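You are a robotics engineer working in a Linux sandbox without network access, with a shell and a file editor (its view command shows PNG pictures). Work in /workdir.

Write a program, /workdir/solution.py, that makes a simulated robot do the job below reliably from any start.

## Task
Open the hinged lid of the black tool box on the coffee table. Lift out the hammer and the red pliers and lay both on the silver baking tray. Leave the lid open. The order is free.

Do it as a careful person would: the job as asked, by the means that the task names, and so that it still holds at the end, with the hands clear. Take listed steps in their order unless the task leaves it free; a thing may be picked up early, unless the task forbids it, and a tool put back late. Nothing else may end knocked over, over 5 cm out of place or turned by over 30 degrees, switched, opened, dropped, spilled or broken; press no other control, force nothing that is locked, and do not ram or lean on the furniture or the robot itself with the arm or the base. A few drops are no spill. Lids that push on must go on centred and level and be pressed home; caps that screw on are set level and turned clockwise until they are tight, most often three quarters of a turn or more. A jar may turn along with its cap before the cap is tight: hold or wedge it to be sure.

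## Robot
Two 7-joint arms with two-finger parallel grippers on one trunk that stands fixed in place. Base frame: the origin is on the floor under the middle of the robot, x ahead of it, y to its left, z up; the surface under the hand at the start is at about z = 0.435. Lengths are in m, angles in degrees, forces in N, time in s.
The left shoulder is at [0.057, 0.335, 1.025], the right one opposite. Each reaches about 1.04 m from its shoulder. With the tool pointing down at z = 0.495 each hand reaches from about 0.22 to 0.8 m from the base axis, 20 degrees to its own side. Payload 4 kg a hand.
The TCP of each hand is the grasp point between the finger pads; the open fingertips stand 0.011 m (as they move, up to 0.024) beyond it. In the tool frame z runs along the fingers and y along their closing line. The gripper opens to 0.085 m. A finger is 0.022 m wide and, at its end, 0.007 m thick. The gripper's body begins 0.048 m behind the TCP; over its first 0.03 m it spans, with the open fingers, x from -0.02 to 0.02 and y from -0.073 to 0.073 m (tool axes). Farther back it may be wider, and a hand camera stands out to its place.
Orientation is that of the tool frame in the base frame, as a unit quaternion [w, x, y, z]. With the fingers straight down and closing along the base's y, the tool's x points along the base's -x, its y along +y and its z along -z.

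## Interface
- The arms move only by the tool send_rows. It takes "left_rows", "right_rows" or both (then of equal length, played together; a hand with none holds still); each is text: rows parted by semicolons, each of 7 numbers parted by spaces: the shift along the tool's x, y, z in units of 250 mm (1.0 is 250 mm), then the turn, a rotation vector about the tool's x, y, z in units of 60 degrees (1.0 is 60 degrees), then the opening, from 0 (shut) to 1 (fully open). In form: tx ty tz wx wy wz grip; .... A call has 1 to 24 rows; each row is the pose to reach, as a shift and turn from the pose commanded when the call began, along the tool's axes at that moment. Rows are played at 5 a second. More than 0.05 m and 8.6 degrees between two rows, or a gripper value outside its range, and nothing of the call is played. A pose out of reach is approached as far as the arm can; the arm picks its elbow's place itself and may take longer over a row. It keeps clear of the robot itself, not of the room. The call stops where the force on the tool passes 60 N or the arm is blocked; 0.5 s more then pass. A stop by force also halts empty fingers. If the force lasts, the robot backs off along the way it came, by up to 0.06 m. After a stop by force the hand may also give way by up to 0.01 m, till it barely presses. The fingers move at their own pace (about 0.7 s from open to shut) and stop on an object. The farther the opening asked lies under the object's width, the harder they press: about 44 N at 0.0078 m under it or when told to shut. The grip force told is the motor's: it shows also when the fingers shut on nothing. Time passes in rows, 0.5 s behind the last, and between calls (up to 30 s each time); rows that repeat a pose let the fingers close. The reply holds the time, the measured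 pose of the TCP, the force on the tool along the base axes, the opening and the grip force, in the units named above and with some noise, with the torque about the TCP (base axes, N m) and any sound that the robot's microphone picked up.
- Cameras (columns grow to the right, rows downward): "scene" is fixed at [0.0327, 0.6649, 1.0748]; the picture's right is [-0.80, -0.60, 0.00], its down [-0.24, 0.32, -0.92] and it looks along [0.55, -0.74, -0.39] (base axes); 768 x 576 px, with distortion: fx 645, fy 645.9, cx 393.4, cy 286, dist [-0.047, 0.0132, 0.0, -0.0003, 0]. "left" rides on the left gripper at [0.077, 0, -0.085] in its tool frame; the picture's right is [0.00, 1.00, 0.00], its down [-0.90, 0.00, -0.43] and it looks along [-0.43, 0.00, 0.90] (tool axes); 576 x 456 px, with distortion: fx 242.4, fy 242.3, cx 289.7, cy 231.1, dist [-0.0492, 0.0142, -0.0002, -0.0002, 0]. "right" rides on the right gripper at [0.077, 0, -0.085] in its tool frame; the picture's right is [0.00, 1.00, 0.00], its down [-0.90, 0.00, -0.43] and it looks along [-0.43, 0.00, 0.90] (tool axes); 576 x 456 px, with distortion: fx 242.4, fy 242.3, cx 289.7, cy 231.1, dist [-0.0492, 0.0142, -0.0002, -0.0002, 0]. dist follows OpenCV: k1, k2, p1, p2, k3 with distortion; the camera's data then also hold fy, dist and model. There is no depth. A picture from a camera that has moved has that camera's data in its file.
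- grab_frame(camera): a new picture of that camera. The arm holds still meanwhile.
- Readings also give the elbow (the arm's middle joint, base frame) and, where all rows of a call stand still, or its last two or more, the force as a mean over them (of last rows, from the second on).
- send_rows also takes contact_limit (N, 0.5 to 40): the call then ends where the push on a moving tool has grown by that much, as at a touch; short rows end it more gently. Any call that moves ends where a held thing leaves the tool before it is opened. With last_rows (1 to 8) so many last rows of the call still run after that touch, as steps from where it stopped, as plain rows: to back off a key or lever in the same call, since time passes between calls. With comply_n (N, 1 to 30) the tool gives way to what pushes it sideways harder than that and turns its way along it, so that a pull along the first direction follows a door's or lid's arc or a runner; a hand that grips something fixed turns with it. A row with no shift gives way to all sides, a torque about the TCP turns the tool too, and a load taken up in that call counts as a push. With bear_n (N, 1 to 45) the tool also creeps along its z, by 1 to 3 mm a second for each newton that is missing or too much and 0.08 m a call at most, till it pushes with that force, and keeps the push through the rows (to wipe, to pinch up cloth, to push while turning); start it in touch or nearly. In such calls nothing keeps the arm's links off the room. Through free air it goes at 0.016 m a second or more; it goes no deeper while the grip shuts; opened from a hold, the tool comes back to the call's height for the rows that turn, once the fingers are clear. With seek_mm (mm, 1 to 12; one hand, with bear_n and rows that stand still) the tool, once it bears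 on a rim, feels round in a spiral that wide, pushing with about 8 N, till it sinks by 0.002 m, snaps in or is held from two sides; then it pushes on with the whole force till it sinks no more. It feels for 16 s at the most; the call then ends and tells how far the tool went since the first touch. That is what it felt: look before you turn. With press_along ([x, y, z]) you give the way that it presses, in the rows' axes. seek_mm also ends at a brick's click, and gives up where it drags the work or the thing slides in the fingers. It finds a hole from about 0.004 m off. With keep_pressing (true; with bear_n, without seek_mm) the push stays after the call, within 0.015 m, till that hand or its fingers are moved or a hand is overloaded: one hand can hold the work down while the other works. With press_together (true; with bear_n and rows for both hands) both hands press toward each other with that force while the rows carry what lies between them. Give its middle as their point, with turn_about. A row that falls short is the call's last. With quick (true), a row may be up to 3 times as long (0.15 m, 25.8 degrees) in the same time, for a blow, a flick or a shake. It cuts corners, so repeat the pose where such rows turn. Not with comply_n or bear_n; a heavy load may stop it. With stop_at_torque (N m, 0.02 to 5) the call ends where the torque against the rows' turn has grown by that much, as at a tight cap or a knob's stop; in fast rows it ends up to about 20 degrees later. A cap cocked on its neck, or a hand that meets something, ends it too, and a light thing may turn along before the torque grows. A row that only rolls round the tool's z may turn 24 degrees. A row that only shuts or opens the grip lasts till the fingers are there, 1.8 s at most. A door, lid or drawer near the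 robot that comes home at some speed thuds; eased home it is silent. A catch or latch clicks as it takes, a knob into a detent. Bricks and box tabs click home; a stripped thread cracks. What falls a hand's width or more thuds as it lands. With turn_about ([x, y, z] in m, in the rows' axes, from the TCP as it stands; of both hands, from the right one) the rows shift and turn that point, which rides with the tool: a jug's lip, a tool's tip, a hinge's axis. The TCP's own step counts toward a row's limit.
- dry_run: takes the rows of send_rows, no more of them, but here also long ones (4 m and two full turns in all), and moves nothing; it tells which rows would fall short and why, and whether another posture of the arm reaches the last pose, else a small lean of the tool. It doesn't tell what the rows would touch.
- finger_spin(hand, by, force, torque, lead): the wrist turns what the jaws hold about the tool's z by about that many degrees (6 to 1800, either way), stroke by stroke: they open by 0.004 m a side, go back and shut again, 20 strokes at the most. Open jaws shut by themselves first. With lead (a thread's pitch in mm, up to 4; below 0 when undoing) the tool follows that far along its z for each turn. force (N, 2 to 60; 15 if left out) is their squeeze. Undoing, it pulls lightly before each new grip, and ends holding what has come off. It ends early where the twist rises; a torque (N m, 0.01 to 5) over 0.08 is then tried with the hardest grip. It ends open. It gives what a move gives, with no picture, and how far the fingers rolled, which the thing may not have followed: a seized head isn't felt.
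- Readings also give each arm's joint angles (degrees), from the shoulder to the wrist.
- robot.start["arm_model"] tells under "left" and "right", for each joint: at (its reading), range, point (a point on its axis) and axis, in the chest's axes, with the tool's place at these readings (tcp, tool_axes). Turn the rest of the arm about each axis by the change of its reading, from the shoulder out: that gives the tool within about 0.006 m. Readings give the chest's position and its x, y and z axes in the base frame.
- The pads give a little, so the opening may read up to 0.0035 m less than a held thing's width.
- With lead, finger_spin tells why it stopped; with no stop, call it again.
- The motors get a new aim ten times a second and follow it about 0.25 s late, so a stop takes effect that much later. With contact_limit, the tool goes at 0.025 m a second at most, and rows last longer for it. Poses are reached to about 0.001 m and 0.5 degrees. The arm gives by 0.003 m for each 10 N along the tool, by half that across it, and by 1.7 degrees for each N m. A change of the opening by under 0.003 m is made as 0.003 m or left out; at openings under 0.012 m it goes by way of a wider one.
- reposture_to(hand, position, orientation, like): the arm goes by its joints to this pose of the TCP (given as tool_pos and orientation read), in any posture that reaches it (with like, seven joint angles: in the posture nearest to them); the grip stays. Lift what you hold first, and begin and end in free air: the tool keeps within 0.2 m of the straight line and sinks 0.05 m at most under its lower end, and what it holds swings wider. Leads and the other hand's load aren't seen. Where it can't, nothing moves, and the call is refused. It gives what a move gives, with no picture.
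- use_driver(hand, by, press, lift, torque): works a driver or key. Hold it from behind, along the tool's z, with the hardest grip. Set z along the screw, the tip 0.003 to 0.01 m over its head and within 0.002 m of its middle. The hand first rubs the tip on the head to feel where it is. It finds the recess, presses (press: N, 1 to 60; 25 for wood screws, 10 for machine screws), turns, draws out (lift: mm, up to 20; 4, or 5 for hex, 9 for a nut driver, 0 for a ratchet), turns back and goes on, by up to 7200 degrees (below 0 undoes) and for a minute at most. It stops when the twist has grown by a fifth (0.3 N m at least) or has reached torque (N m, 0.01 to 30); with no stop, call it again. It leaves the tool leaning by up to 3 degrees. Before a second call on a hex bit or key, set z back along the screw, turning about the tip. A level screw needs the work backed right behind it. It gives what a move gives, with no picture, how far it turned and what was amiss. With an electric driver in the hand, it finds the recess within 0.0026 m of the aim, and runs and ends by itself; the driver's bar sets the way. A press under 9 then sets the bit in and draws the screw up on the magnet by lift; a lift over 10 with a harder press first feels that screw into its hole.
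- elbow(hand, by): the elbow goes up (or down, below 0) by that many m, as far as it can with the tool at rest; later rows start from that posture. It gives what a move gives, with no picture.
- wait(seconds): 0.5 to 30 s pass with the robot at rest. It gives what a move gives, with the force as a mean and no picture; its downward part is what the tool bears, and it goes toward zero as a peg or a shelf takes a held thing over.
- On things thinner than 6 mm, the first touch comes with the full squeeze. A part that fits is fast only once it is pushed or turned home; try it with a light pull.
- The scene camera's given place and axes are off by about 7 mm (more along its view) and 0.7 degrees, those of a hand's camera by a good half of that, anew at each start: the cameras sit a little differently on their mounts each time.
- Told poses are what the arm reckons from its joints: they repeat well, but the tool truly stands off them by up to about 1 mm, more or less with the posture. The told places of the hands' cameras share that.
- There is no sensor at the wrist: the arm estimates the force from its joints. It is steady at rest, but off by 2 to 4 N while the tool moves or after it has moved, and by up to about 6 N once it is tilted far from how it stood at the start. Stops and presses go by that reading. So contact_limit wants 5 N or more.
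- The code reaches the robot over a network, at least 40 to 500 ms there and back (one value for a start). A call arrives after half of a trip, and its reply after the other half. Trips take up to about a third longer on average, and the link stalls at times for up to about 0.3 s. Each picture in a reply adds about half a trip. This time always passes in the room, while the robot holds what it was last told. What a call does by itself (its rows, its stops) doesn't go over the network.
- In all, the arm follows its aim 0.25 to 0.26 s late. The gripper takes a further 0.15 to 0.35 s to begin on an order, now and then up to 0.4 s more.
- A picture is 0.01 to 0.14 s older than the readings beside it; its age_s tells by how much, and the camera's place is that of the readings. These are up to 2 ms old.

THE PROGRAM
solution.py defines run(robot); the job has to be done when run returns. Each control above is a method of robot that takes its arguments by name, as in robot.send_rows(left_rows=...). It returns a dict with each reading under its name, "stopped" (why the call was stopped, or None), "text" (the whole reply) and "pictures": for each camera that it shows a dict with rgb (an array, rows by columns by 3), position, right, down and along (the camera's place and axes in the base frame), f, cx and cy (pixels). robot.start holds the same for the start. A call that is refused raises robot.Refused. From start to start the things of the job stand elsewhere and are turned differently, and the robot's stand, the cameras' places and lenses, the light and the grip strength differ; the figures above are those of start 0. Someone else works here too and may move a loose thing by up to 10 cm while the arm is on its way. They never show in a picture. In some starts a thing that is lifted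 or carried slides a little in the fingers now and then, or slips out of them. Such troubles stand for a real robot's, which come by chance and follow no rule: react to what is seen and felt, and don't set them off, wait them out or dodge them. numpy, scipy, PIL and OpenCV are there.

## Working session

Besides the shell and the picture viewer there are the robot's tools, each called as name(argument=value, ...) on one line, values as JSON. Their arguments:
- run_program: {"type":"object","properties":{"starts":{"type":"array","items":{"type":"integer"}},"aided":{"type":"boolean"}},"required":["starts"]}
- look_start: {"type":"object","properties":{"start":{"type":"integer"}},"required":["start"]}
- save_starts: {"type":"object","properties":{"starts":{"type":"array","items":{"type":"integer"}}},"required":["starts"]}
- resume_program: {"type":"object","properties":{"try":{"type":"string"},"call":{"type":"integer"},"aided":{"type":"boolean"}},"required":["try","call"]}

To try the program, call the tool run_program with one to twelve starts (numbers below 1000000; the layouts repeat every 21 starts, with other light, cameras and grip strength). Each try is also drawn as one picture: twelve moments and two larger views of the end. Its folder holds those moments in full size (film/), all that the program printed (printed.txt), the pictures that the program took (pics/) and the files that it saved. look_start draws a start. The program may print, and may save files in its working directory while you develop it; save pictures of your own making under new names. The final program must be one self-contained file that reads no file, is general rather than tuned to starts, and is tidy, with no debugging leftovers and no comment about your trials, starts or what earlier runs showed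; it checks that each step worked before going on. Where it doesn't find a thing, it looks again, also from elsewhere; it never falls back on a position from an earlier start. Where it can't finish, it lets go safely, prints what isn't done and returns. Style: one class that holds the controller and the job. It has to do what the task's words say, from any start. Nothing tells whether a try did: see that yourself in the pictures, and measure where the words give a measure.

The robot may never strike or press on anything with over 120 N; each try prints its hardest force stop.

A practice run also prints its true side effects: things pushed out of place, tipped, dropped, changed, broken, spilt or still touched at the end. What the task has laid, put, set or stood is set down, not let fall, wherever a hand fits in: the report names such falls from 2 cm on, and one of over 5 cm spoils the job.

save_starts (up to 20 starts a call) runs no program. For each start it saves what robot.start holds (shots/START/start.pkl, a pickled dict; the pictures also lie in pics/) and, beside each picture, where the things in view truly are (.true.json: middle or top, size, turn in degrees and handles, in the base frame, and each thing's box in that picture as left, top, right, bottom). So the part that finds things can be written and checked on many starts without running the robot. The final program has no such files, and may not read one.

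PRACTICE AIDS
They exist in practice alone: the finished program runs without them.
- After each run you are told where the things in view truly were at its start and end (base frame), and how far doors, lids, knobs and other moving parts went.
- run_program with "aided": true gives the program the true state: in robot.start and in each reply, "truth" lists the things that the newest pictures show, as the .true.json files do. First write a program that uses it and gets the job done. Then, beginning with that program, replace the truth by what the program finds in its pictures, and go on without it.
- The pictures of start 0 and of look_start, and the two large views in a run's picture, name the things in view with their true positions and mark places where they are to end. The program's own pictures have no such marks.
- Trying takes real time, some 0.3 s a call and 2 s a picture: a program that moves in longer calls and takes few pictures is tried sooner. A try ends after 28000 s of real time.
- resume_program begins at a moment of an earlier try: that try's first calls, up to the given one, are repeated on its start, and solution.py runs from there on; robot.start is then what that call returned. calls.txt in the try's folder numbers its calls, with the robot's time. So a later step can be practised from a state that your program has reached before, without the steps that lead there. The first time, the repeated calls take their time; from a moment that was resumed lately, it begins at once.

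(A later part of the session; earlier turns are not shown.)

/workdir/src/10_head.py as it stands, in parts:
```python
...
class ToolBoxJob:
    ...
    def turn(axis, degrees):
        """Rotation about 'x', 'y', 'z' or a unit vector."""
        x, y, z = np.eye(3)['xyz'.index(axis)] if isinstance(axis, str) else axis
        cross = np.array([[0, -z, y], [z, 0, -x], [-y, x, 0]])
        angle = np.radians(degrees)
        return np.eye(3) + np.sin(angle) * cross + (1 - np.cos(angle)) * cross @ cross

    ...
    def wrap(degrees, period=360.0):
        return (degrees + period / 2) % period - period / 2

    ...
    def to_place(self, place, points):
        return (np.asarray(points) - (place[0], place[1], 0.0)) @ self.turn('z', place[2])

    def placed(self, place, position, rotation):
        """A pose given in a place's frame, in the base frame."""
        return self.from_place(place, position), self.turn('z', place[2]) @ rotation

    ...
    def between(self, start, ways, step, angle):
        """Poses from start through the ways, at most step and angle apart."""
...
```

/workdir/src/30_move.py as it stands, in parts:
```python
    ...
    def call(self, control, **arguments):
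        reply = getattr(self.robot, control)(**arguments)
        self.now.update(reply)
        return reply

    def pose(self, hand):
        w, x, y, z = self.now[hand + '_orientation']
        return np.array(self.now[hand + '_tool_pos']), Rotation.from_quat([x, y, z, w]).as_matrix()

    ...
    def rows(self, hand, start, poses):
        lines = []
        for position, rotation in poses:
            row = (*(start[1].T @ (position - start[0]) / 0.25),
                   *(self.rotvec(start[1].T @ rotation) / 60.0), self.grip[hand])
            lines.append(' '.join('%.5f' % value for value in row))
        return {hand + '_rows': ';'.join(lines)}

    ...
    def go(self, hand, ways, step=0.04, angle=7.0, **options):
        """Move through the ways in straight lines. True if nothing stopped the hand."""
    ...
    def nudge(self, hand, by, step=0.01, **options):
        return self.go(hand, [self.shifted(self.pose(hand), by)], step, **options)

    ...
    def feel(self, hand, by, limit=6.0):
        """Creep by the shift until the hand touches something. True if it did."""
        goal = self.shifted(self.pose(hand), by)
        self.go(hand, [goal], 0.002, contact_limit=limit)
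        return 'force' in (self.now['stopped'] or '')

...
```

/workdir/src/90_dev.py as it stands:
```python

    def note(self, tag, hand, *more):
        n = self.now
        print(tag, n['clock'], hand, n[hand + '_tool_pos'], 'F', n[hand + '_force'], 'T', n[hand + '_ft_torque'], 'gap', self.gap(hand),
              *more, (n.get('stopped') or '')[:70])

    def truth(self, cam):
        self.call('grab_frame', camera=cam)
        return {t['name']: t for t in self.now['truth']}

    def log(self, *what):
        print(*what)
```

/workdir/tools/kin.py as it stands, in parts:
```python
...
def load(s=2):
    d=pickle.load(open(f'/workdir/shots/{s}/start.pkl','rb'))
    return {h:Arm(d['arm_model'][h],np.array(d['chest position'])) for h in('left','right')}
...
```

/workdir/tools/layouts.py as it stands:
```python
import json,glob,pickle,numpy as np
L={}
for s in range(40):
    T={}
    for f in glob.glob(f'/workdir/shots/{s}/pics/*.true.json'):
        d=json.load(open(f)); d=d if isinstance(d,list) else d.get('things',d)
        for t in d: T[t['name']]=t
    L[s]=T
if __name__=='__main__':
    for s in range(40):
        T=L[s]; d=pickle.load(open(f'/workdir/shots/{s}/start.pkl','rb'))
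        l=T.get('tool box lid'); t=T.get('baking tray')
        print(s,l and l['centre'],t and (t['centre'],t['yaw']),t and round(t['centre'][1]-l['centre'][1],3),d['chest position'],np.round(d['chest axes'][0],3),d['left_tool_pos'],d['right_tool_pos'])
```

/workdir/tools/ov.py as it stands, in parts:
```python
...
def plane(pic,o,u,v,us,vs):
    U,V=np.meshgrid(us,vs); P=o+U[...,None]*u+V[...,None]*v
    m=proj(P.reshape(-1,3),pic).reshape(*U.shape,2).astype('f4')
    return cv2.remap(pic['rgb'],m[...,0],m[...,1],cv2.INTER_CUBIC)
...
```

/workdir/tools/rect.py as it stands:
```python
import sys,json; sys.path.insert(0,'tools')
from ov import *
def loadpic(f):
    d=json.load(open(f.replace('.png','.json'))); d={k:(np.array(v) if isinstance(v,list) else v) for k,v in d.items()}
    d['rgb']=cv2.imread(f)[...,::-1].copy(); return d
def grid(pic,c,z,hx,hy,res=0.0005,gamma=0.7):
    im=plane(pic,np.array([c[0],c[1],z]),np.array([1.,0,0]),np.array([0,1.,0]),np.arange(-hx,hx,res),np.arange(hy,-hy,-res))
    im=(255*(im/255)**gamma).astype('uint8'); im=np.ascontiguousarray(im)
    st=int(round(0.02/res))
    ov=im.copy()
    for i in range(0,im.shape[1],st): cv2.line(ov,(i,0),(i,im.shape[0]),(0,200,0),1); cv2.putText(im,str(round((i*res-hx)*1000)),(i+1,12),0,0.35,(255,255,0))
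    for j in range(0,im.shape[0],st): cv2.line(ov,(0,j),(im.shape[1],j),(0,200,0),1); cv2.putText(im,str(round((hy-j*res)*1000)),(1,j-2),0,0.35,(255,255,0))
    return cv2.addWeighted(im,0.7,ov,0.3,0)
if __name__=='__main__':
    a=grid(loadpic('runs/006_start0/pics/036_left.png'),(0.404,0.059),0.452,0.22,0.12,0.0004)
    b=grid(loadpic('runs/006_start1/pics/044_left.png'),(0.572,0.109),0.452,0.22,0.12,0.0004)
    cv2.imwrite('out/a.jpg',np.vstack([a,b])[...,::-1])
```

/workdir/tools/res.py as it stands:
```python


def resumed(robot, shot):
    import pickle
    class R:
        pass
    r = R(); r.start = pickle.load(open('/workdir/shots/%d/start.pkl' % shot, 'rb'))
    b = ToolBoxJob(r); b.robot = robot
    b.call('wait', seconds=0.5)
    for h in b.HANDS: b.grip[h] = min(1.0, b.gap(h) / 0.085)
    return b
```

```bash
cd /workdir && head -5 runs/020_start62/printed.txt; sed -n 41,64p runs/020_start62/calls.txt; ls runs/020_start62/pics | tail -12
```

```text
over 139.3 left [0.3264, 0.0396, 0.5992] F [0.0, 0.8, -0.9] T [0.01, -0.12, 0.15] gap 0.0483 
down 146.0 left [0.3278, 0.0398, 0.4701] F [-0.5, 0.0, -0.6] T [-0.18, -0.12, 0.24] gap 0.0483 
shut 148.1 left [0.3277, 0.0396, 0.4703] F [-0.6, -0.4, -0.4] T [-0.26, -0.1, 0.2] gap 0.0248 
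    hammer ([-0.0001, -0.025, 0.455], 178.0, 0, [0.439, 0.47])
    pliers ([-0.0003, 0.067, 0.447], 178.0, 1, [0.437, 0.456])
41 128.9 s grab_frame
42 130.3 s wait
43 130.5 s grab_frame
44 132.3 s send_rows
45 138.1 s send_rows
46 139.3 s send_rows
47 144.8 s send_rows
48 146.0 s send_rows
49 148.1 s send_rows
50 148.3 s grab_frame
51 150.9 s send_rows
52 152.7 s wait
53 153.0 s grab_frame
54 155.7 s send_rows
55 157.5 s wait
56 157.8 s grab_frame
57 163.5 s send_rows
58 165.5 s send_rows
59 165.8 s grab_frame
60 167.3 s send_rows
61 168.7 s send_rows
62 170.2 s send_rows
63 173.7 s send_rows
64 174.0 s grab_frame
069_left.json
069_left.png
072_left.json
072_left.png
076_left.json
076_left.png
080_left.json
080_left.png
085_left.json
085_left.png
113_left.json
113_left.png
```

View /workdir/runs/020_start62/film.png

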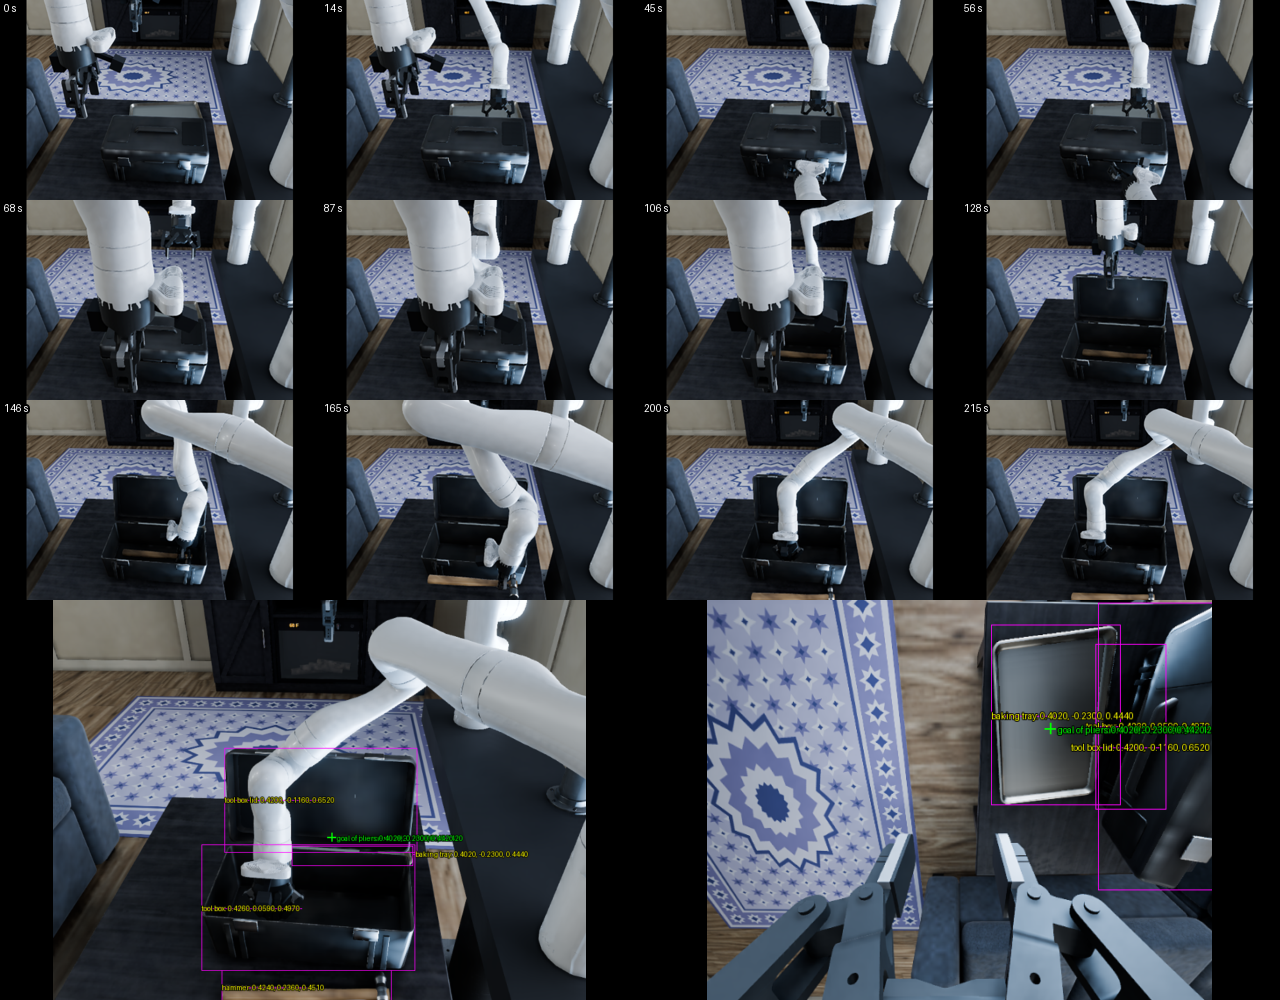

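```bash
cd /workdir && cat > tools/d4.py <<'EOF'


def run(robot):
    b = resumed(robot, 4); h='left'
    def tell(*names):
        T=b.truth(h)
        for n in names:
            t=T.get(n)
            print('   ',n,t and (np.round(b.to_place(b.box,t['centre']),4).tolist(),t['yaw'],t['tilt'],t['foot_top_z']))
        return T
    T=b.truth(h); b.box=np.array([0.426,0.059,-2.0]); b.lid_angle=105
    P=np.array([*T['pliers']['centre'][:2],b.wrap(T['pliers']['yaw'],180)])
    R=b.turn('x',18)@b.DOWN@b.turn('z',90)
    edge=np.array([-0.011,0,0.024])
    at=lambda x,y,z,R=R: b.placed(P,np.array([x,y,z])-R@edge,R)
    for x,ys in ((0.07,(-0.03,-0.02,-0.01,0.0)),(0.035,(-0.03,-0.02,-0.01,0.0)),(-0.005,(-0.03,-0.02,-0.01,0.0)),(-0.04,(-0.02,-0.01,0.0))):
      for y in ys:
        d=at(x,y,0.462)
        b.go(h,[d],0.01); t=b.feel(h,[0,0,-0.03],5); p=b.pose(h); print(x,y,t,b.to_place(P,p[0]+p[1]@edge).round(4)); b.go(h,[d],0.01)
    T=tell('pliers')
    P=np.array([*T['pliers']['centre'][:2],b.wrap(T['pliers']['yaw'],180)])
    b.go(h,[at(-0.035,-0.003,0.462)],0.01); b.feel(h,[0,0,-0.03],5); b.note('on',h)
    s=b.pose(h); z=(s[0]+s[1]@edge)[2]
    end=at(-0.035,-0.06,z,b.turn('x',8)@b.DOWN@b.turn('z',90))
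    b.call('send_rows',**b.rows(h,s,[s]*4+b.between(s,[end],0.004,2)),bear_n=8,press_along=(s[1].T@[0,0,-1]).tolist()); b.note('dragged',h)
    b.nudge(h,[0,0,0.05]); tell('pliers')
EOF
cat src/10_head.py src/20_arm.py src/30_move.py src/50_lid.py src/90_dev.py tools/res.py tools/d4.py > solution.py
```

```text
(no output)
```

resume_program(try="020_start62", call=66, aided=true)

```text
start 62: the program ran to its end; ended at 271 s after 53 calls; force stops 0; side effects: hammer was dropped, not set down; hammer was let fall 10 cm into its place; picture: runs/021_start62/film.png
truly, at the start (base frame, m): tool box lid middle [0.424, 0.061, 0.602], turned to -0.0 degrees (shut 0.0, open 105.0); baking tray middle [0.402, -0.23, 0.444], turned 7.0 degrees
truly, at the end (base frame, m): tool box lid middle [0.42, -0.116, 0.652], turned to 105.0 degrees (shut 0.0, open 105.0); hammer middle [0.424, 0.236, 0.451], turned -177.0 degrees; baking tray middle [0.402, -0.23, 0.444], turned 7.0 degrees; pliers middle [0.422, 0.092, 0.447], turned -161.0 degrees; tool box middle [0.426, 0.058, 0.496], turned 178.0 degrees
truly, parts that move: tool box lid turns from 0 (shut) to 105 (open) degrees: -0 at the start, -0 to 105 on the way, 105 at the end
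0.07 -0.03 True [ 0.0708 -0.03    0.4515]
0.07 -0.02 True [ 0.0702 -0.0199  0.4388]
0.07 -0.01 True [ 0.071  -0.0098  0.4451]
0.07 0.0 True [6.950e-02 1.000e-04 4.485e-01]
0.035 -0.03 True [ 0.0355 -0.0297  0.4525]
0.035 -0.02 True [ 0.0347 -0.0197  0.44  ]
0.035 -0.01 True [ 0.0349 -0.0097  0.4459]
0.035 0.0 True [3.450e-02 3.000e-04 4.492e-01]
-0.005 -0.03 True [-0.0046 -0.0298  0.4529]
-0.005 -0.02 True [-0.0054 -0.0202  0.4543]
-0.005 -0.01 True [-0.0046 -0.0097  0.4496]
-0.005 0.0 True [-5.400e-03  1.000e-04  4.528e-01]
-0.04 -0.02 True [-0.0395 -0.0202  0.4484]
-0.04 -0.01 True [-0.0396 -0.0098  0.4493]
-0.04 0.0 True [-0.0401  0.0005  0.4499]
    pliers ([-0.0004, 0.068, 0.447], 177.0, 1, [0.437, 0.456])
on 264.4 left [0.3931, 0.1281, 0.476] F [-0.4, -0.5, 1.6] T [0.38, -0.08, 0.22] gap 0.0 stopped in row 9 (left hand): the force on the tool changed by as much
dragged 268.5 left [0.391, 0.0806, 0.4739] F [-0.9, 4.3, 6.1] T [0.28, -0.47, 0.09] gap 0.0 
    pliers ([-0.0051, 0.0328, 0.447], -161.0, 1, [0.437, 0.456])
```

```bash
cd /workdir && cat src/50_lid.py | sed -n 1,200p | head -130; cat src/30_move.py | tail -50
```

```text
    # ------------------------------------------------------------- the lid

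    def box_axes(self):
        """The box's hinge line and front, and the sign of its end that is nearer to the robot."""
        along, front, _ = self.turn('z', self.box[2]).T
        return along, front, -np.sign(along[:2] @ self.box[:2])

    def wall_pose(self, side, along, finger, rotation):
        """A point of the open hand just under the rim, a little way off the box's front (side 1) or back (-1)."""
        point = np.array([along, side * (self.BOX_HALF[1] + 0.026), self.RIM - 0.005])
        return self.placed(self.box, point - rotation @ finger, rotation)

    def touch_wall(self, options, inward, load):
        """Set the fingertips against a wall. Gives the option taken, or None if the wall is not where it was seen."""
        self.set_gap(options[0][1], self.OPENING)
        option = self.choose(options, load)
        if option is None:
            return None
        hand, pose = option[1], option[2][0]
        touched = (self.go(hand, [self.shifted(pose, -0.02 * inward + (0.0, 0.0, 0.1))]) and self.creep(hand, [pose])
                   and self.feel(hand, 0.04 * inward) and (self.pose(hand)[0] - pose[0]) @ inward > 0.008)
        return option if touched else None

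    def free_catch(self, behind, ahead, push):
        """Lift the lid's tab past its catch, which may hold more than the box weighs.

        One hand backs the box. The other pins its front with one finger and rolls about it, so
        that its second finger comes up under the tab.
        """
        _, front, near = self.box_axes()
        pinning = np.array([0.011, -near * 0.046, 0.011])
        lifting = np.array([0.011, near * 0.0495, 0.011])
        rolled = lambda pose, by: self.swung(pose, pose[0] + pose[1] @ pinning, self.turn(front, near * by))
        backs, pries = [], []
        for lean, flip in itertools.product((35.0, 50.0), (1.0, -1.0)):
            rotation = self.turn('x', lean) @ self.DOWN @ self.turn('z', 90.0 * flip)
            pose = self.wall_pose(-1, near * 0.085, np.array([0.011 * flip, 0.0, 0.011]), rotation)
            backs.append((lean / 100.0 - flip / 5.0, behind, [pose, self.shifted(pose, 0.03 * front)]))
        for roll in (26.0, 19.0, 12.0):
            rotation = (self.turn('y', near * roll) @ self.turn('z', -near * 3.5) @ self.turn('x', -60.0)
                        @ self.DOWN @ self.turn('z', -90.0))
            pose = self.wall_pose(1, -near * 0.015, lifting, rotation)
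            pries.append((-roll / 70.0, ahead, [pose, rolled(self.shifted(pose, -0.035 * front), 14.0)], roll))
        backed = self.touch_wall(backs, front, -push * front)
        backing = self.pose(behind)
        option = backed and self.touch_wall(pries, -front, push * front - (0.0, 0.0, 14.0))
        if option:
            for angles in (np.zeros(8), np.r_[np.zeros(4), np.linspace(1.0, 18.0 + option[3] / 5.0, 20)]):
                start = self.pose(ahead)
                self.call('send_rows', **self.rows(ahead, start, [rolled(start, angle) for angle in angles]),
                          bear_n=push, press_along=(start[1].T @ -front).tolist(), keep_pressing=True)
                self.note('pry', ahead, self.now[ahead + '_joint angles'], (self.to_place(self.box, [self.pose(ahead)[0] + self.pose(ahead)[1] @ f for f in (pinning, lifting)]) * 1000).round(1).tolist())
        if self.pose(ahead)[0][2] < self.SAFE - 0.05:
            self.nudge(ahead, 0.05 * front, 0.004)
        if backed:
            self.go(behind, [backing], 0.003)
        if self.pose(behind)[0][2] < self.SAFE - 0.05:
            self.nudge(behind, -0.03 * front)
        self.rise(ahead)
        self.rise(behind)
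        return bool(option)

    def lid_arc(self, grasp, angles):
        hinge = self.from_place(self.box, self.HINGE)
        return [self.swung(grasp, hinge, self.turn(self.box_axes()[0], angle)) for angle in angles]

    def swing_lid(self, hand):
        """Take the lid by its bar and swing it open. False if it is missed or still caught."""
        along, _, near = self.box_axes()
        options = []
        for lean, shift in itertools.product((0.0, 12.0, 25.0, 38.0), (0.03, -0.03)):
            rotation = self.turn('y', near * lean) @ self.DOWN @ self.turn('z', 90.0 + 90.0 * near)
            grasp = (near * shift, 0.0, self.BAR_TOP + 0.009), rotation
            options.append((lean / 200.0, hand, self.lid_arc(self.placed(self.box, *grasp), range(2, 103, 10)), grasp))
        self.set_gap(hand, 0.055)
        option = self.choose(options, (0.0, 0.0, -6.0))
        if option is None:
            return False
        grasp = self.lid_arc(self.placed(self.box, *option[3]), [2.0])[0]
        if not (self.go(hand, [self.shifted(grasp, (0.0, 0.0, 0.08))]) and self.creep(hand, [grasp])):
            return False
        self.set_gap(hand, 0.0)
        idle, height = self.force(hand), self.pose(hand)[0][2]
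        angle = lambda: 2.0 + self.rotvec(self.pose(hand)[1] @ grasp[1].T) @ along

        def swing(goal, step):
            by = goal - angle()
            return self.go(hand, self.lid_arc(self.pose(hand), np.linspace(0.0, by, int(abs(by) / step) + 2)[1:]))

        self.note('bar', hand)
        free = 0.012 < self.gap(hand) < 0.032 and swing(9.0, 1.0)
        self.note('bar up', hand, idle, angle())
        free = free and idle[2] - self.force(hand)[2] < 14.0 and self.pose(hand)[0][2] > height + 0.0075
        opened = free and all(swing(goal, 3.0) and self.gap(hand) > 0.012 for goal in (35.0, 60.0, 85.0, 102.0))
        self.note('swung', hand, angle())
        if not opened and self.gap(hand) > 0.012:
            swing(2.0, 2.0)
        self.set_gap(hand, 0.045)
        self.nudge(hand, -0.07 * self.pose(hand)[1][:, 2])
        self.lid_angle = self.LID_OPEN if opened else 0.0
        return opened

    def in_reach(self, hand, ways):
        start = self.pose(hand)
        poses = self.between(start, ways, 0.2, 30.0)
        if len(poses) > 24:
            poses = ways[:24]
        try:
            return 'every row is in reach' in self.robot.dry_run(**self.rows(hand, start, poses))['text']
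        except self.robot.Refused:
            return False

    def reposture(self, hand, pose, joints):
        x, y, z, w = Rotation.from_matrix(pose[1]).as_quat()
        try:
            self.call('reposture_to', hand=hand, position=pose[0].tolist(),
                      orientation=[w, x, y, z], like=joints.tolist())
        except self.robot.Refused:
            return False
        return self.is_at(hand, pose)

    def rise(self, hand):
        """Straight up to the height at which the hand may travel."""
        if self.pose(hand)[0][2] < self.SAFE - 0.01:
            self.go(hand, [self.raised(self.pose(hand), self.SAFE)])
        return self.pose(hand)[0][2] > self.SAFE - 0.03

    def choose(self, options, load=(0.0, 0.0, 0.0)):
        """Bring a hand high over the start of the best option that its arm can follow, and return that option.

        An option is (cost, hand, ways, anything else).
        """
        ranked = []
        for option in sorted(options, key=lambda option: option[0]):
            cost, hand, ways = option[:3]
            if len(ranked) >= 4 and cost > ranked[0][0]:
                break
            ways = [self.raised(ways[0], max(self.SAFE, ways[0][0][2])), *ways]
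            for effort, joints in self.ranked_postures(hand, ways, load)[:2]:
                ranked.append((cost + effort, joints, ways, option))
            ranked.sort(key=lambda entry: entry[0])
        for _, joints, ways, option in ranked[:8]:
            hand = option[1]
            self.log('choose', hand, round(_, 2), round(option[0], 2), joints.round().tolist())
            if self.rise(hand) and self.reposture(hand, ways[0], joints) and self.in_reach(hand, ways[1:]):
                return option
        return None

    def park(self, hand):
        pose = np.array(self.PARK[hand]), self.DOWN
        return self.is_at(hand, pose) or bool(self.choose([(0.0, hand, [pose])]))
```

```bash
cd /workdir && cat > tools/v1.py <<'EOF'
from rect import *
from layouts import L
tiles=[]
for s in range(0,24):
    d=pickle.load(open(f'/workdir/shots/{s}/start.pkl','rb')); c=L[s]['tool box lid']['centre']
    pic=d['pictures']['left' if s%2 else 'right']
    im=plane(pic,np.array([c[0],c[1],0.61]),np.array([1.,0,0]),np.array([0,1.,0]),np.arange(-.26,.26,.0013),np.arange(.16,-.16,-.0013))
    g=im.astype('f4'); im=np.clip(255*(g/np.percentile(g,97))**0.6,0,255).astype('uint8'); cv2.putText(im,str(s),(3,14),0,0.5,(255,255,0)); tiles.append(im)
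cv2.imwrite('/workdir/out/a.jpg',np.vstack([np.hstack(tiles[i:i+4]) for i in range(0,24,4)])[...,::-1])
EOF
cd tools && python v1.py
```

```text
(no output)
```

View /workdir/out/a.jpg

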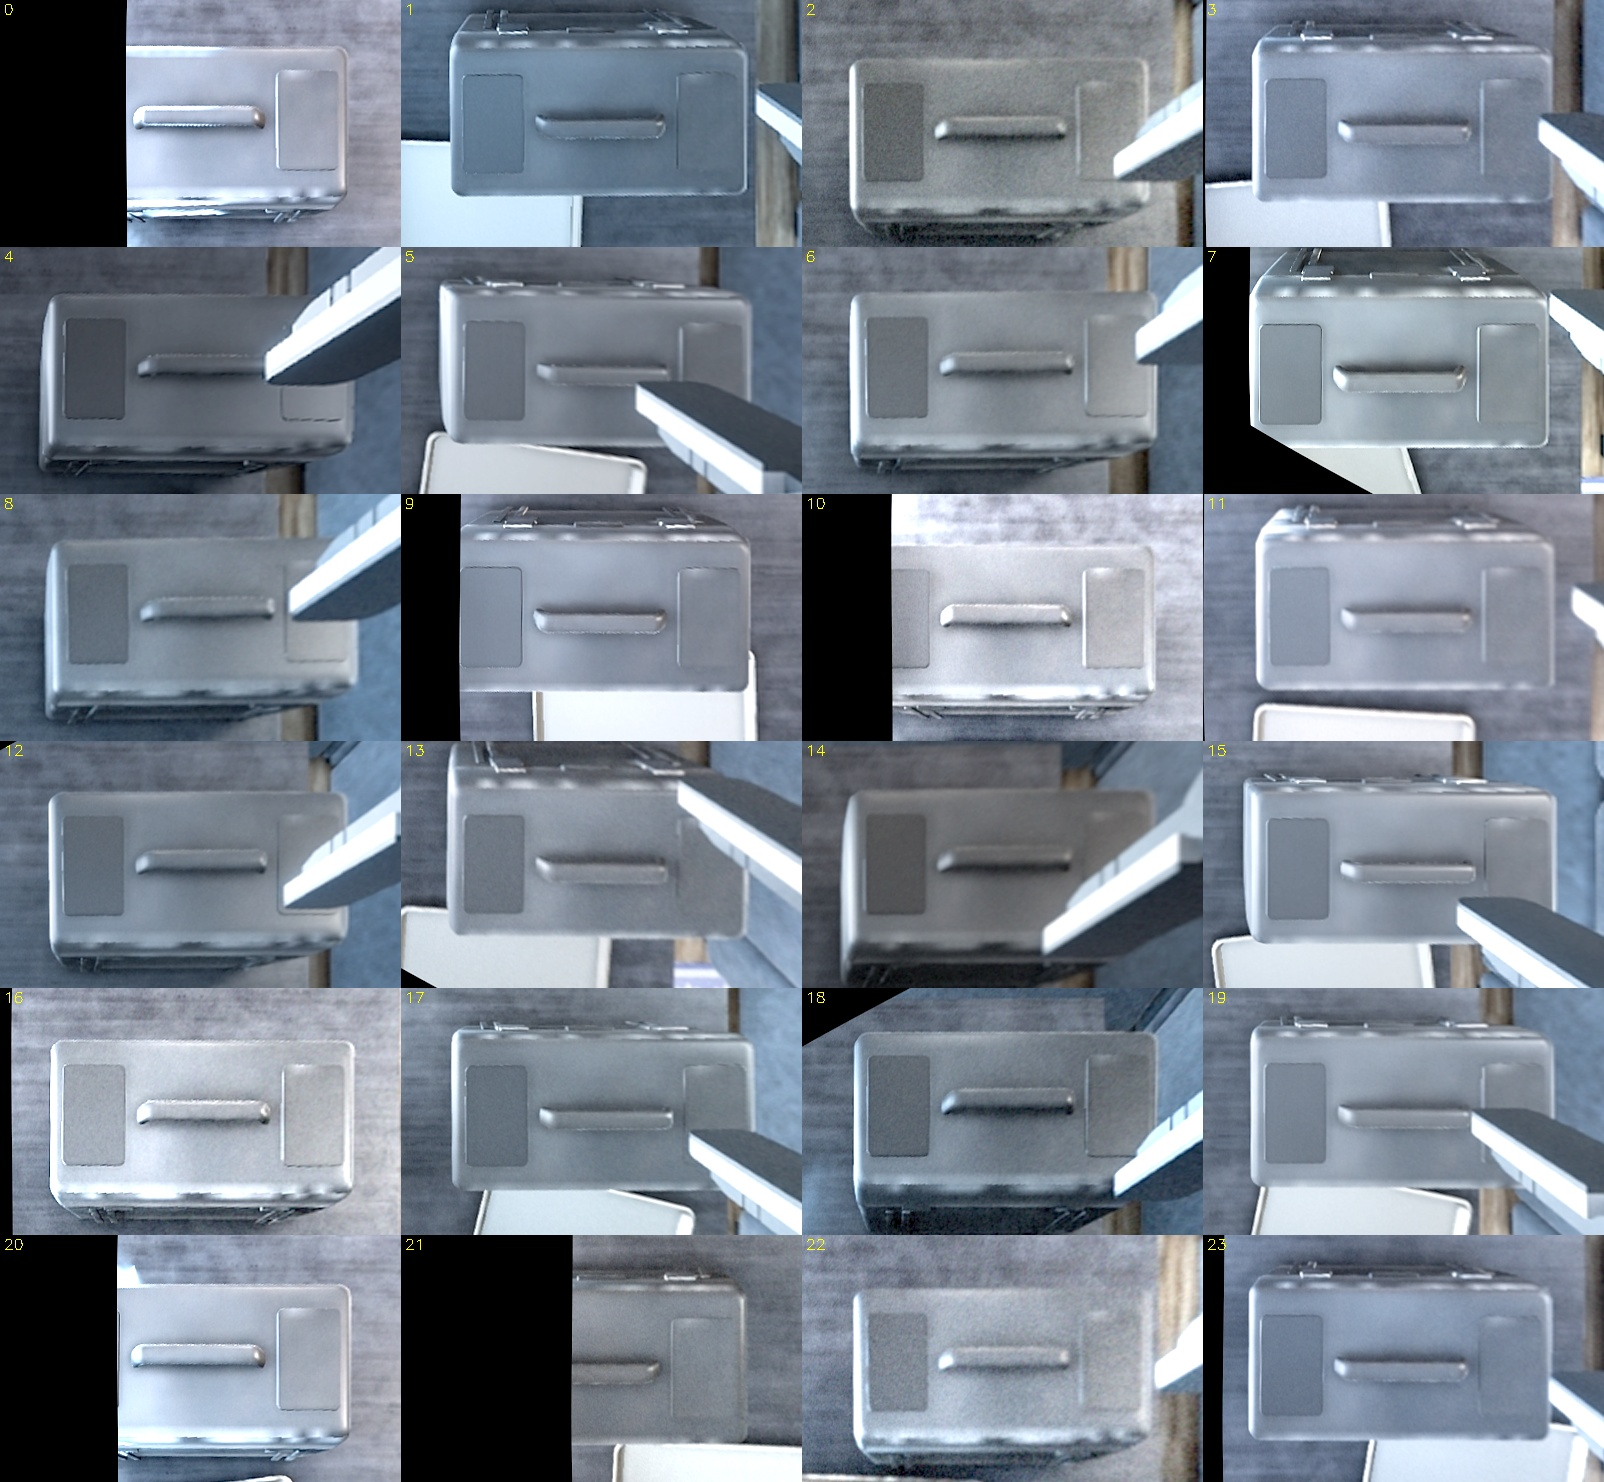

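```bash
cd /workdir && ls && ls src tools runs | head -100 && cat src/10_head.py src/20_arm.py
```

```text
out
pics
runs
shots
solution.py
src
start0
tools
runs:
003_start2
004_start2
005_start2
006_start0
006_start1
006_start10
006_start13
006_start4
006_start7
007_start13
007_start4
008_start13
008_start4
009_start15
010_start12
011_start12
012_start104
012_start21
012_start31
012_start41
012_start42
012_start52
012_start62
012_start63
012_start73
012_start83
012_start84
012_start94
013_start31
013_start4
014_start31
014_start4
015_start31
015_start4
016_start104
016_start13
016_start15
016_start42
016_start62
016_start73
016_start83
016_start84
017_start13
017_start42
017_start62
017_start73
018_start15
018_start4
018_start42
018_start62
019_start15
019_start4
019_start42
019_start62
020_start62
021_start62

src:
10_head.py
20_arm.py
30_move.py
50_lid.py
90_dev.py

tools:
base.py
d1.py
d2.py
d3.py
d4.py
e1.py
e10.py
e2.py
e3.py
e4.py
e5.py
e6.py
e7.py
e8.py
e9.py
k1.py
k2.py
kin.py
layouts.py
mont.py
off.py
ov.py
p1.py
p2.py
p3.py
p4.py
p5.py
p6.py
rect.py
res.py
summ.py
v1.py
"""Open the tool box and lay the hammer and the pliers on the baking tray."""
import itertools

import cv2
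import numpy as np
from scipy.optimize import minimize
from scipy.spatial.transform import Rotation


class ToolBoxJob:
    """Controller and job. Lengths are in m, angles in degrees, forces in N.

    A pose is (position, rotation matrix); a place is (x, y, yaw) on the table.
    The box's x runs along its hinge and its y points to its front.
    """

    HANDS = ('left', 'right')
    DOWN = np.diag([-1.0, 1.0, -1.0])
    OPENING = 0.085
    TABLE = 0.435
    SAFE = 0.87                      # height at which a hand clears the open lid
    PARK = {'left': (0.42, 0.46, 0.92), 'right': (0.42, -0.46, 0.92)}
    MOTOR_TORQUE = np.array([36.5, 36.5, 36.5, 36.5, 8.3, 8.3, 8.3])
    LOWEST_ELBOW = 0.72

    BOX_HALF = (0.2, 0.1)
    BOX_WALL = 0.005
    BOX_FLOOR = 0.439
    RIM = 0.559
    LID_TOP = 0.614
    BAR_TOP = 0.633
    HINGE = (0.0, -0.107, 0.559)
    LID_OPEN = 105.0

    def __init__(self, robot):
        self.robot = robot
        self.now = dict(robot.start)
        self.grip = {hand: 1.0 for hand in self.HANDS}
        self.arms = {hand: self.read_arm(hand) for hand in self.HANDS}
        self.shapes = {}
        self.box = None
        self.tray = None
        self.lid_angle = 0.0

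    # ------------------------------------------------------------ geometry

    @staticmethod
    def turn(axis, degrees):
        """Rotation about 'x', 'y', 'z' or a unit vector."""
        x, y, z = np.eye(3)['xyz'.index(axis)] if isinstance(axis, str) else axis
        cross = np.array([[0, -z, y], [z, 0, -x], [-y, x, 0]])
        angle = np.radians(degrees)
        return np.eye(3) + np.sin(angle) * cross + (1 - np.cos(angle)) * cross @ cross

    @staticmethod
    def rotvec(matrix):
        return np.degrees(Rotation.from_matrix(matrix).as_rotvec())

    @staticmethod
    def wrap(degrees, period=360.0):
        return (degrees + period / 2) % period - period / 2

    def from_place(self, place, points):
        return np.asarray(points) @ self.turn('z', place[2]).T + (place[0], place[1], 0.0)

    def to_place(self, place, points):
        return (np.asarray(points) - (place[0], place[1], 0.0)) @ self.turn('z', place[2])

    def placed(self, place, position, rotation):
        """A pose given in a place's frame, in the base frame."""
        return self.from_place(place, position), self.turn('z', place[2]) @ rotation

    @staticmethod
    def shifted(pose, by):
        return pose[0] + by, pose[1]

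    @staticmethod
    def raised(pose, height):
        return np.array([pose[0][0], pose[0][1], height]), pose[1]

    @staticmethod
    def swung(pose, centre, rotation):
        return centre + rotation @ (pose[0] - centre), rotation @ pose[1]

    def between(self, start, ways, step, angle):
        """Poses from start through the ways, at most step and angle apart."""
        poses = []
        for end in ways:
            spin = self.rotvec(start[1].T @ end[1])
            count = int(np.ceil(max(np.linalg.norm(end[0] - start[0]) / step,
                                    np.linalg.norm(spin) / angle, 1e-6)))
            for share in np.arange(1, count + 1) / count:
                part = Rotation.from_rotvec(spin * share, degrees=True).as_matrix()
                poses.append((start[0] + (end[0] - start[0]) * share, start[1] @ part))
            start = end
        return poses

    # ----------------------------------------------------------- arm model

    def read_arm(self, hand):
        model = self.now['arm_model'][hand]
        chest = np.array(self.now['chest position'])
        axes = np.array(self.now['chest axes']).T
        joint_axes = np.array(model['axis']) @ axes.T
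        position, rotation = self.pose(hand)
        camera = self.now['pictures'][hand]
        return {'at': np.array(model['at']),
                'range': np.array(model['range']),
                'point': np.array(model['point']) @ axes.T + chest,
                'axis': joint_axes / np.linalg.norm(joint_axes, axis=1, keepdims=True),
                'tcp': axes @ model['tcp'] + chest,
                'tool': axes @ np.array(model['tool_axes']).T,
                'eye': rotation.T @ (camera['position'] - position),
                'gaze': rotation.T @ camera['along']}

    def forward(self, hand, joints):
        """The tool's pose, and a point and the axis of each joint."""
        arm = self.arms[hand]
        rotation, shift, points, axes = np.eye(3), np.zeros(3), [], []
        for point, axis, angle in zip(arm['point'], arm['axis'], joints - arm['at']):
            points.append(rotation @ point + shift)
            axes.append(rotation @ axis)
            rotation = rotation @ self.turn(axis, angle)
            shift = points[-1] - rotation @ point
        return (rotation @ arm['tcp'] + shift, rotation @ arm['tool']), np.array(points), np.array(axes)

    def solve(self, hand, pose, joints, hold_elbow=False):
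        """Joint angles near the given ones that reach the pose, or None."""
        low, high = self.arms[hand]['range'].T + [[3.0], [-3.0]]
        joints, best, idle = np.clip(joints, low, high), np.inf, 0
        for _ in range(40):
            (position, rotation), points, axes = self.forward(hand, joints)
            miss = np.r_[pose[0] - position, 0.3 * np.radians(self.rotvec(pose[1] @ rotation.T))]
            size = np.linalg.norm(miss)
            if size < 5e-4:
                return joints
            best, idle = (size, 0) if size < 0.97 * best else (best, idle + 1)
            if idle > 3:
                break
            jacobian = np.vstack([np.cross(axes, position - points).T, 0.3 * axes.T])
            if hold_elbow:
                jacobian[:, 2] = 0.0
            for _ in range(3):
                step = np.degrees(jacobian.T @ np.linalg.solve(jacobian @ jacobian.T + 1e-4 * np.eye(6), miss))
                stuck = ((joints >= high) & (step > 0)) | ((joints <= low) & (step < 0))
                if not stuck.any():
                    break
                jacobian[:, stuck] = 0.0
            joints = np.clip(joints + step * min(1.0, 25.0 / np.abs(step).max(initial=1e-9)), low, high)
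        return None

    def postures(self, hand, pose):
        """Elbow-up postures that reach the pose."""
        found = []
        last_axis = self.arms[hand]['axis'][6] @ self.arms[hand]['tool'][:, 2]
        for elbow in (-30.0, -45.0, -60.0, -75.0, -10.0, 10.0, 35.0):
            for roll in (-90.0, 30.0, 150.0):
                joints = np.array([0.0, 75.0, elbow, 80.0, roll, 45.0, 0.0])
                joints[6] = last_axis * self.rotvec(self.forward(hand, joints)[0][1].T @ pose[1])[2]
                joints = self.solve(hand, pose, joints, hold_elbow=True)
                if joints is not None:
                    mirrored = self.wrap(joints * [1, 1, 1, 1, 1, -1, 1] + [0, 0, 0, 0, 180, 0, 180])
                    found += [joints, self.solve(hand, pose, mirrored, hold_elbow=True)]
                    break
        return [joints for joints in found if joints is not None]

    def strain(self, points, axes, pose, load):
        """The largest share of a motor's torque that the arm's weight and a load on the tool take up."""
        shoulder, elbow, wrist = points[1], points[3], points[5]
        torque = np.cross(pose[0] - points, load)
        for carriers, weight, centre in ((3, 22.9, (shoulder + elbow) / 2), (5, 15.8, (elbow + wrist) / 2),
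                                         (7, 22.4, (wrist + pose[0]) / 2)):
            torque[:carriers] += np.cross(centre - points[:carriers], (0.0, 0.0, -weight))
        return np.abs((torque * axes).sum(axis=1) / self.MOTOR_TORQUE).max()

    def follow(self, hand, joints, poses, loads):
        """The effort of following the poses from a posture (0 is easy), or None if the arm cannot."""
        limits = self.arms[hand]['range']
        effort = abs(joints[2] + 30.0) / 300.0
        margin, strain, room = 25.0, 0.7, 0.05
        for pose, load in zip(poses, loads):
            joints = self.solve(hand, pose, joints)
            if joints is None:
                return None
            _, points, axes = self.forward(hand, joints)
            links = np.vstack([np.linspace(points[5], points[3], 8), np.linspace(points[3], points[1], 6)])
            room = min(room, self.clearance(np.c_[links, np.full(len(links), 0.05)]))
            margin = min(margin, np.abs(joints[:, None] - limits).min())
            strain = max(strain, self.strain(points, axes, pose, load))
            if room < 0.012 or points[3, 2] < self.LOWEST_ELBOW:
                return None
        return effort + ((25.0 - margin) / 20.0) ** 2 + ((strain - 0.7) / 0.25) ** 2 + (0.05 - room) / 0.04

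    def ranked_postures(self, hand, ways, load):
        """(effort, posture at the first way) for following the ways, best first. The load acts from the second on."""
        free = [ways[0]] + self.between(ways[0], ways[1:2], 0.12, 22.0)[:-1]
        laden = ways[1:2] + self.between(ways[min(1, len(ways) - 1)], ways[2:], 0.12, 22.0)
        loads = [np.zeros(3)] * len(free) + [load] * len(laden)
        options = [(self.follow(hand, joints, free + laden, loads), joints) for joints in self.postures(hand, ways[0])]
        return sorted((option for option in options if option[0] is not None), key=lambda option: option[0])

    # ----------------------------------------------------------- clearance

    def tip_reach(self, gap):
        """How far the fingertips stand beyond the TCP at an opening."""
        return np.sqrt(0.0575 ** 2 - (gap / 2 - 0.0055) ** 2) - 0.033

    def hand_shape(self, hand, gap):
        """The hand as balls (x, y, z, radius) in the tool frame."""
        if (hand, gap) not in self.shapes:
            tip, half, share = self.tip_reach(gap), gap / 2, gap / self.OPENING
            joint = np.array([half + 0.0257, tip - 0.051])
            knuckle = np.array([0.0555 + 0.0066 * min(1.0, 1.7 * share), -0.063 - 0.024 * share])
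            outline = [(half + 0.0035, tip - back, 0.004) for back in (0.004, 0.012, 0.02, 0.03)]
            outline += [(half + 0.011, tip - 0.036, 0.006)]
            outline += [(*point, 0.007) for point in np.linspace(joint, knuckle, 4)]
            balls = [(x, side * y, z, r) for y, z, r in outline for side in (-1, 1) for x in (-0.007, 0.007)]
            balls += [(0.0, y, -0.068, 0.02) for y in (-0.025, 0.0, 0.025)]
            balls += [(0.0, 0.0, -back, 0.041) for back in np.arange(0.105, 0.29, 0.025)]
            balls += [(0.0, 0.0, -0.31, 0.055), (-0.036, 0.0, -0.09, 0.02), (-0.036, 0.0, -0.115, 0.02)]
            balls += [(0.056, y, -0.155, 0.028) for y in (-0.025, 0.0, 0.025)]
            balls += [(*(self.arms[hand]['eye'] - 0.016 * self.arms[hand]['gaze']), 0.025)]
            self.shapes[hand, gap] = np.array(balls)
        return self.shapes[hand, gap]

    @staticmethod
    def posed(balls, pose):
        return np.c_[balls[:, :3] @ pose[1].T + pose[0], balls[:, 3]]

    @staticmethod
    def block_distance(points, low, high):
        beyond = np.maximum(np.asarray(low) - points, points - np.asarray(high))
        return np.linalg.norm(np.maximum(beyond, 0.0), axis=1) + np.minimum(beyond.max(axis=1), 0.0)

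    def clearance(self, balls):
        """Least distance of the balls from the box's walls and its lid."""
        if self.box is None:
            return 1.0
        points = self.to_place(self.box, balls[:, :3])
        (length, width), wall = self.BOX_HALF, self.BOX_WALL
        folded = np.c_[np.abs(points[:, :2]), points[:, 2]]
        on_lid = (points - self.HINGE) @ self.turn('x', self.lid_angle) + self.HINGE
        distance = np.min([
            self.block_distance(folded, (length - wall, -1.0, 0.0), (length, width, self.RIM)),
            self.block_distance(folded, (-1.0, width - wall, 0.0), (length, width, self.RIM)),
            self.block_distance(on_lid, (-length, -width, self.RIM), (length, width + 0.006, self.LID_TOP)),
            self.block_distance(on_lid, (-0.08, -0.011, self.RIM), (0.08, 0.011, self.BAR_TOP))], axis=0)
        return float((distance - balls[:, 3]).min())
```

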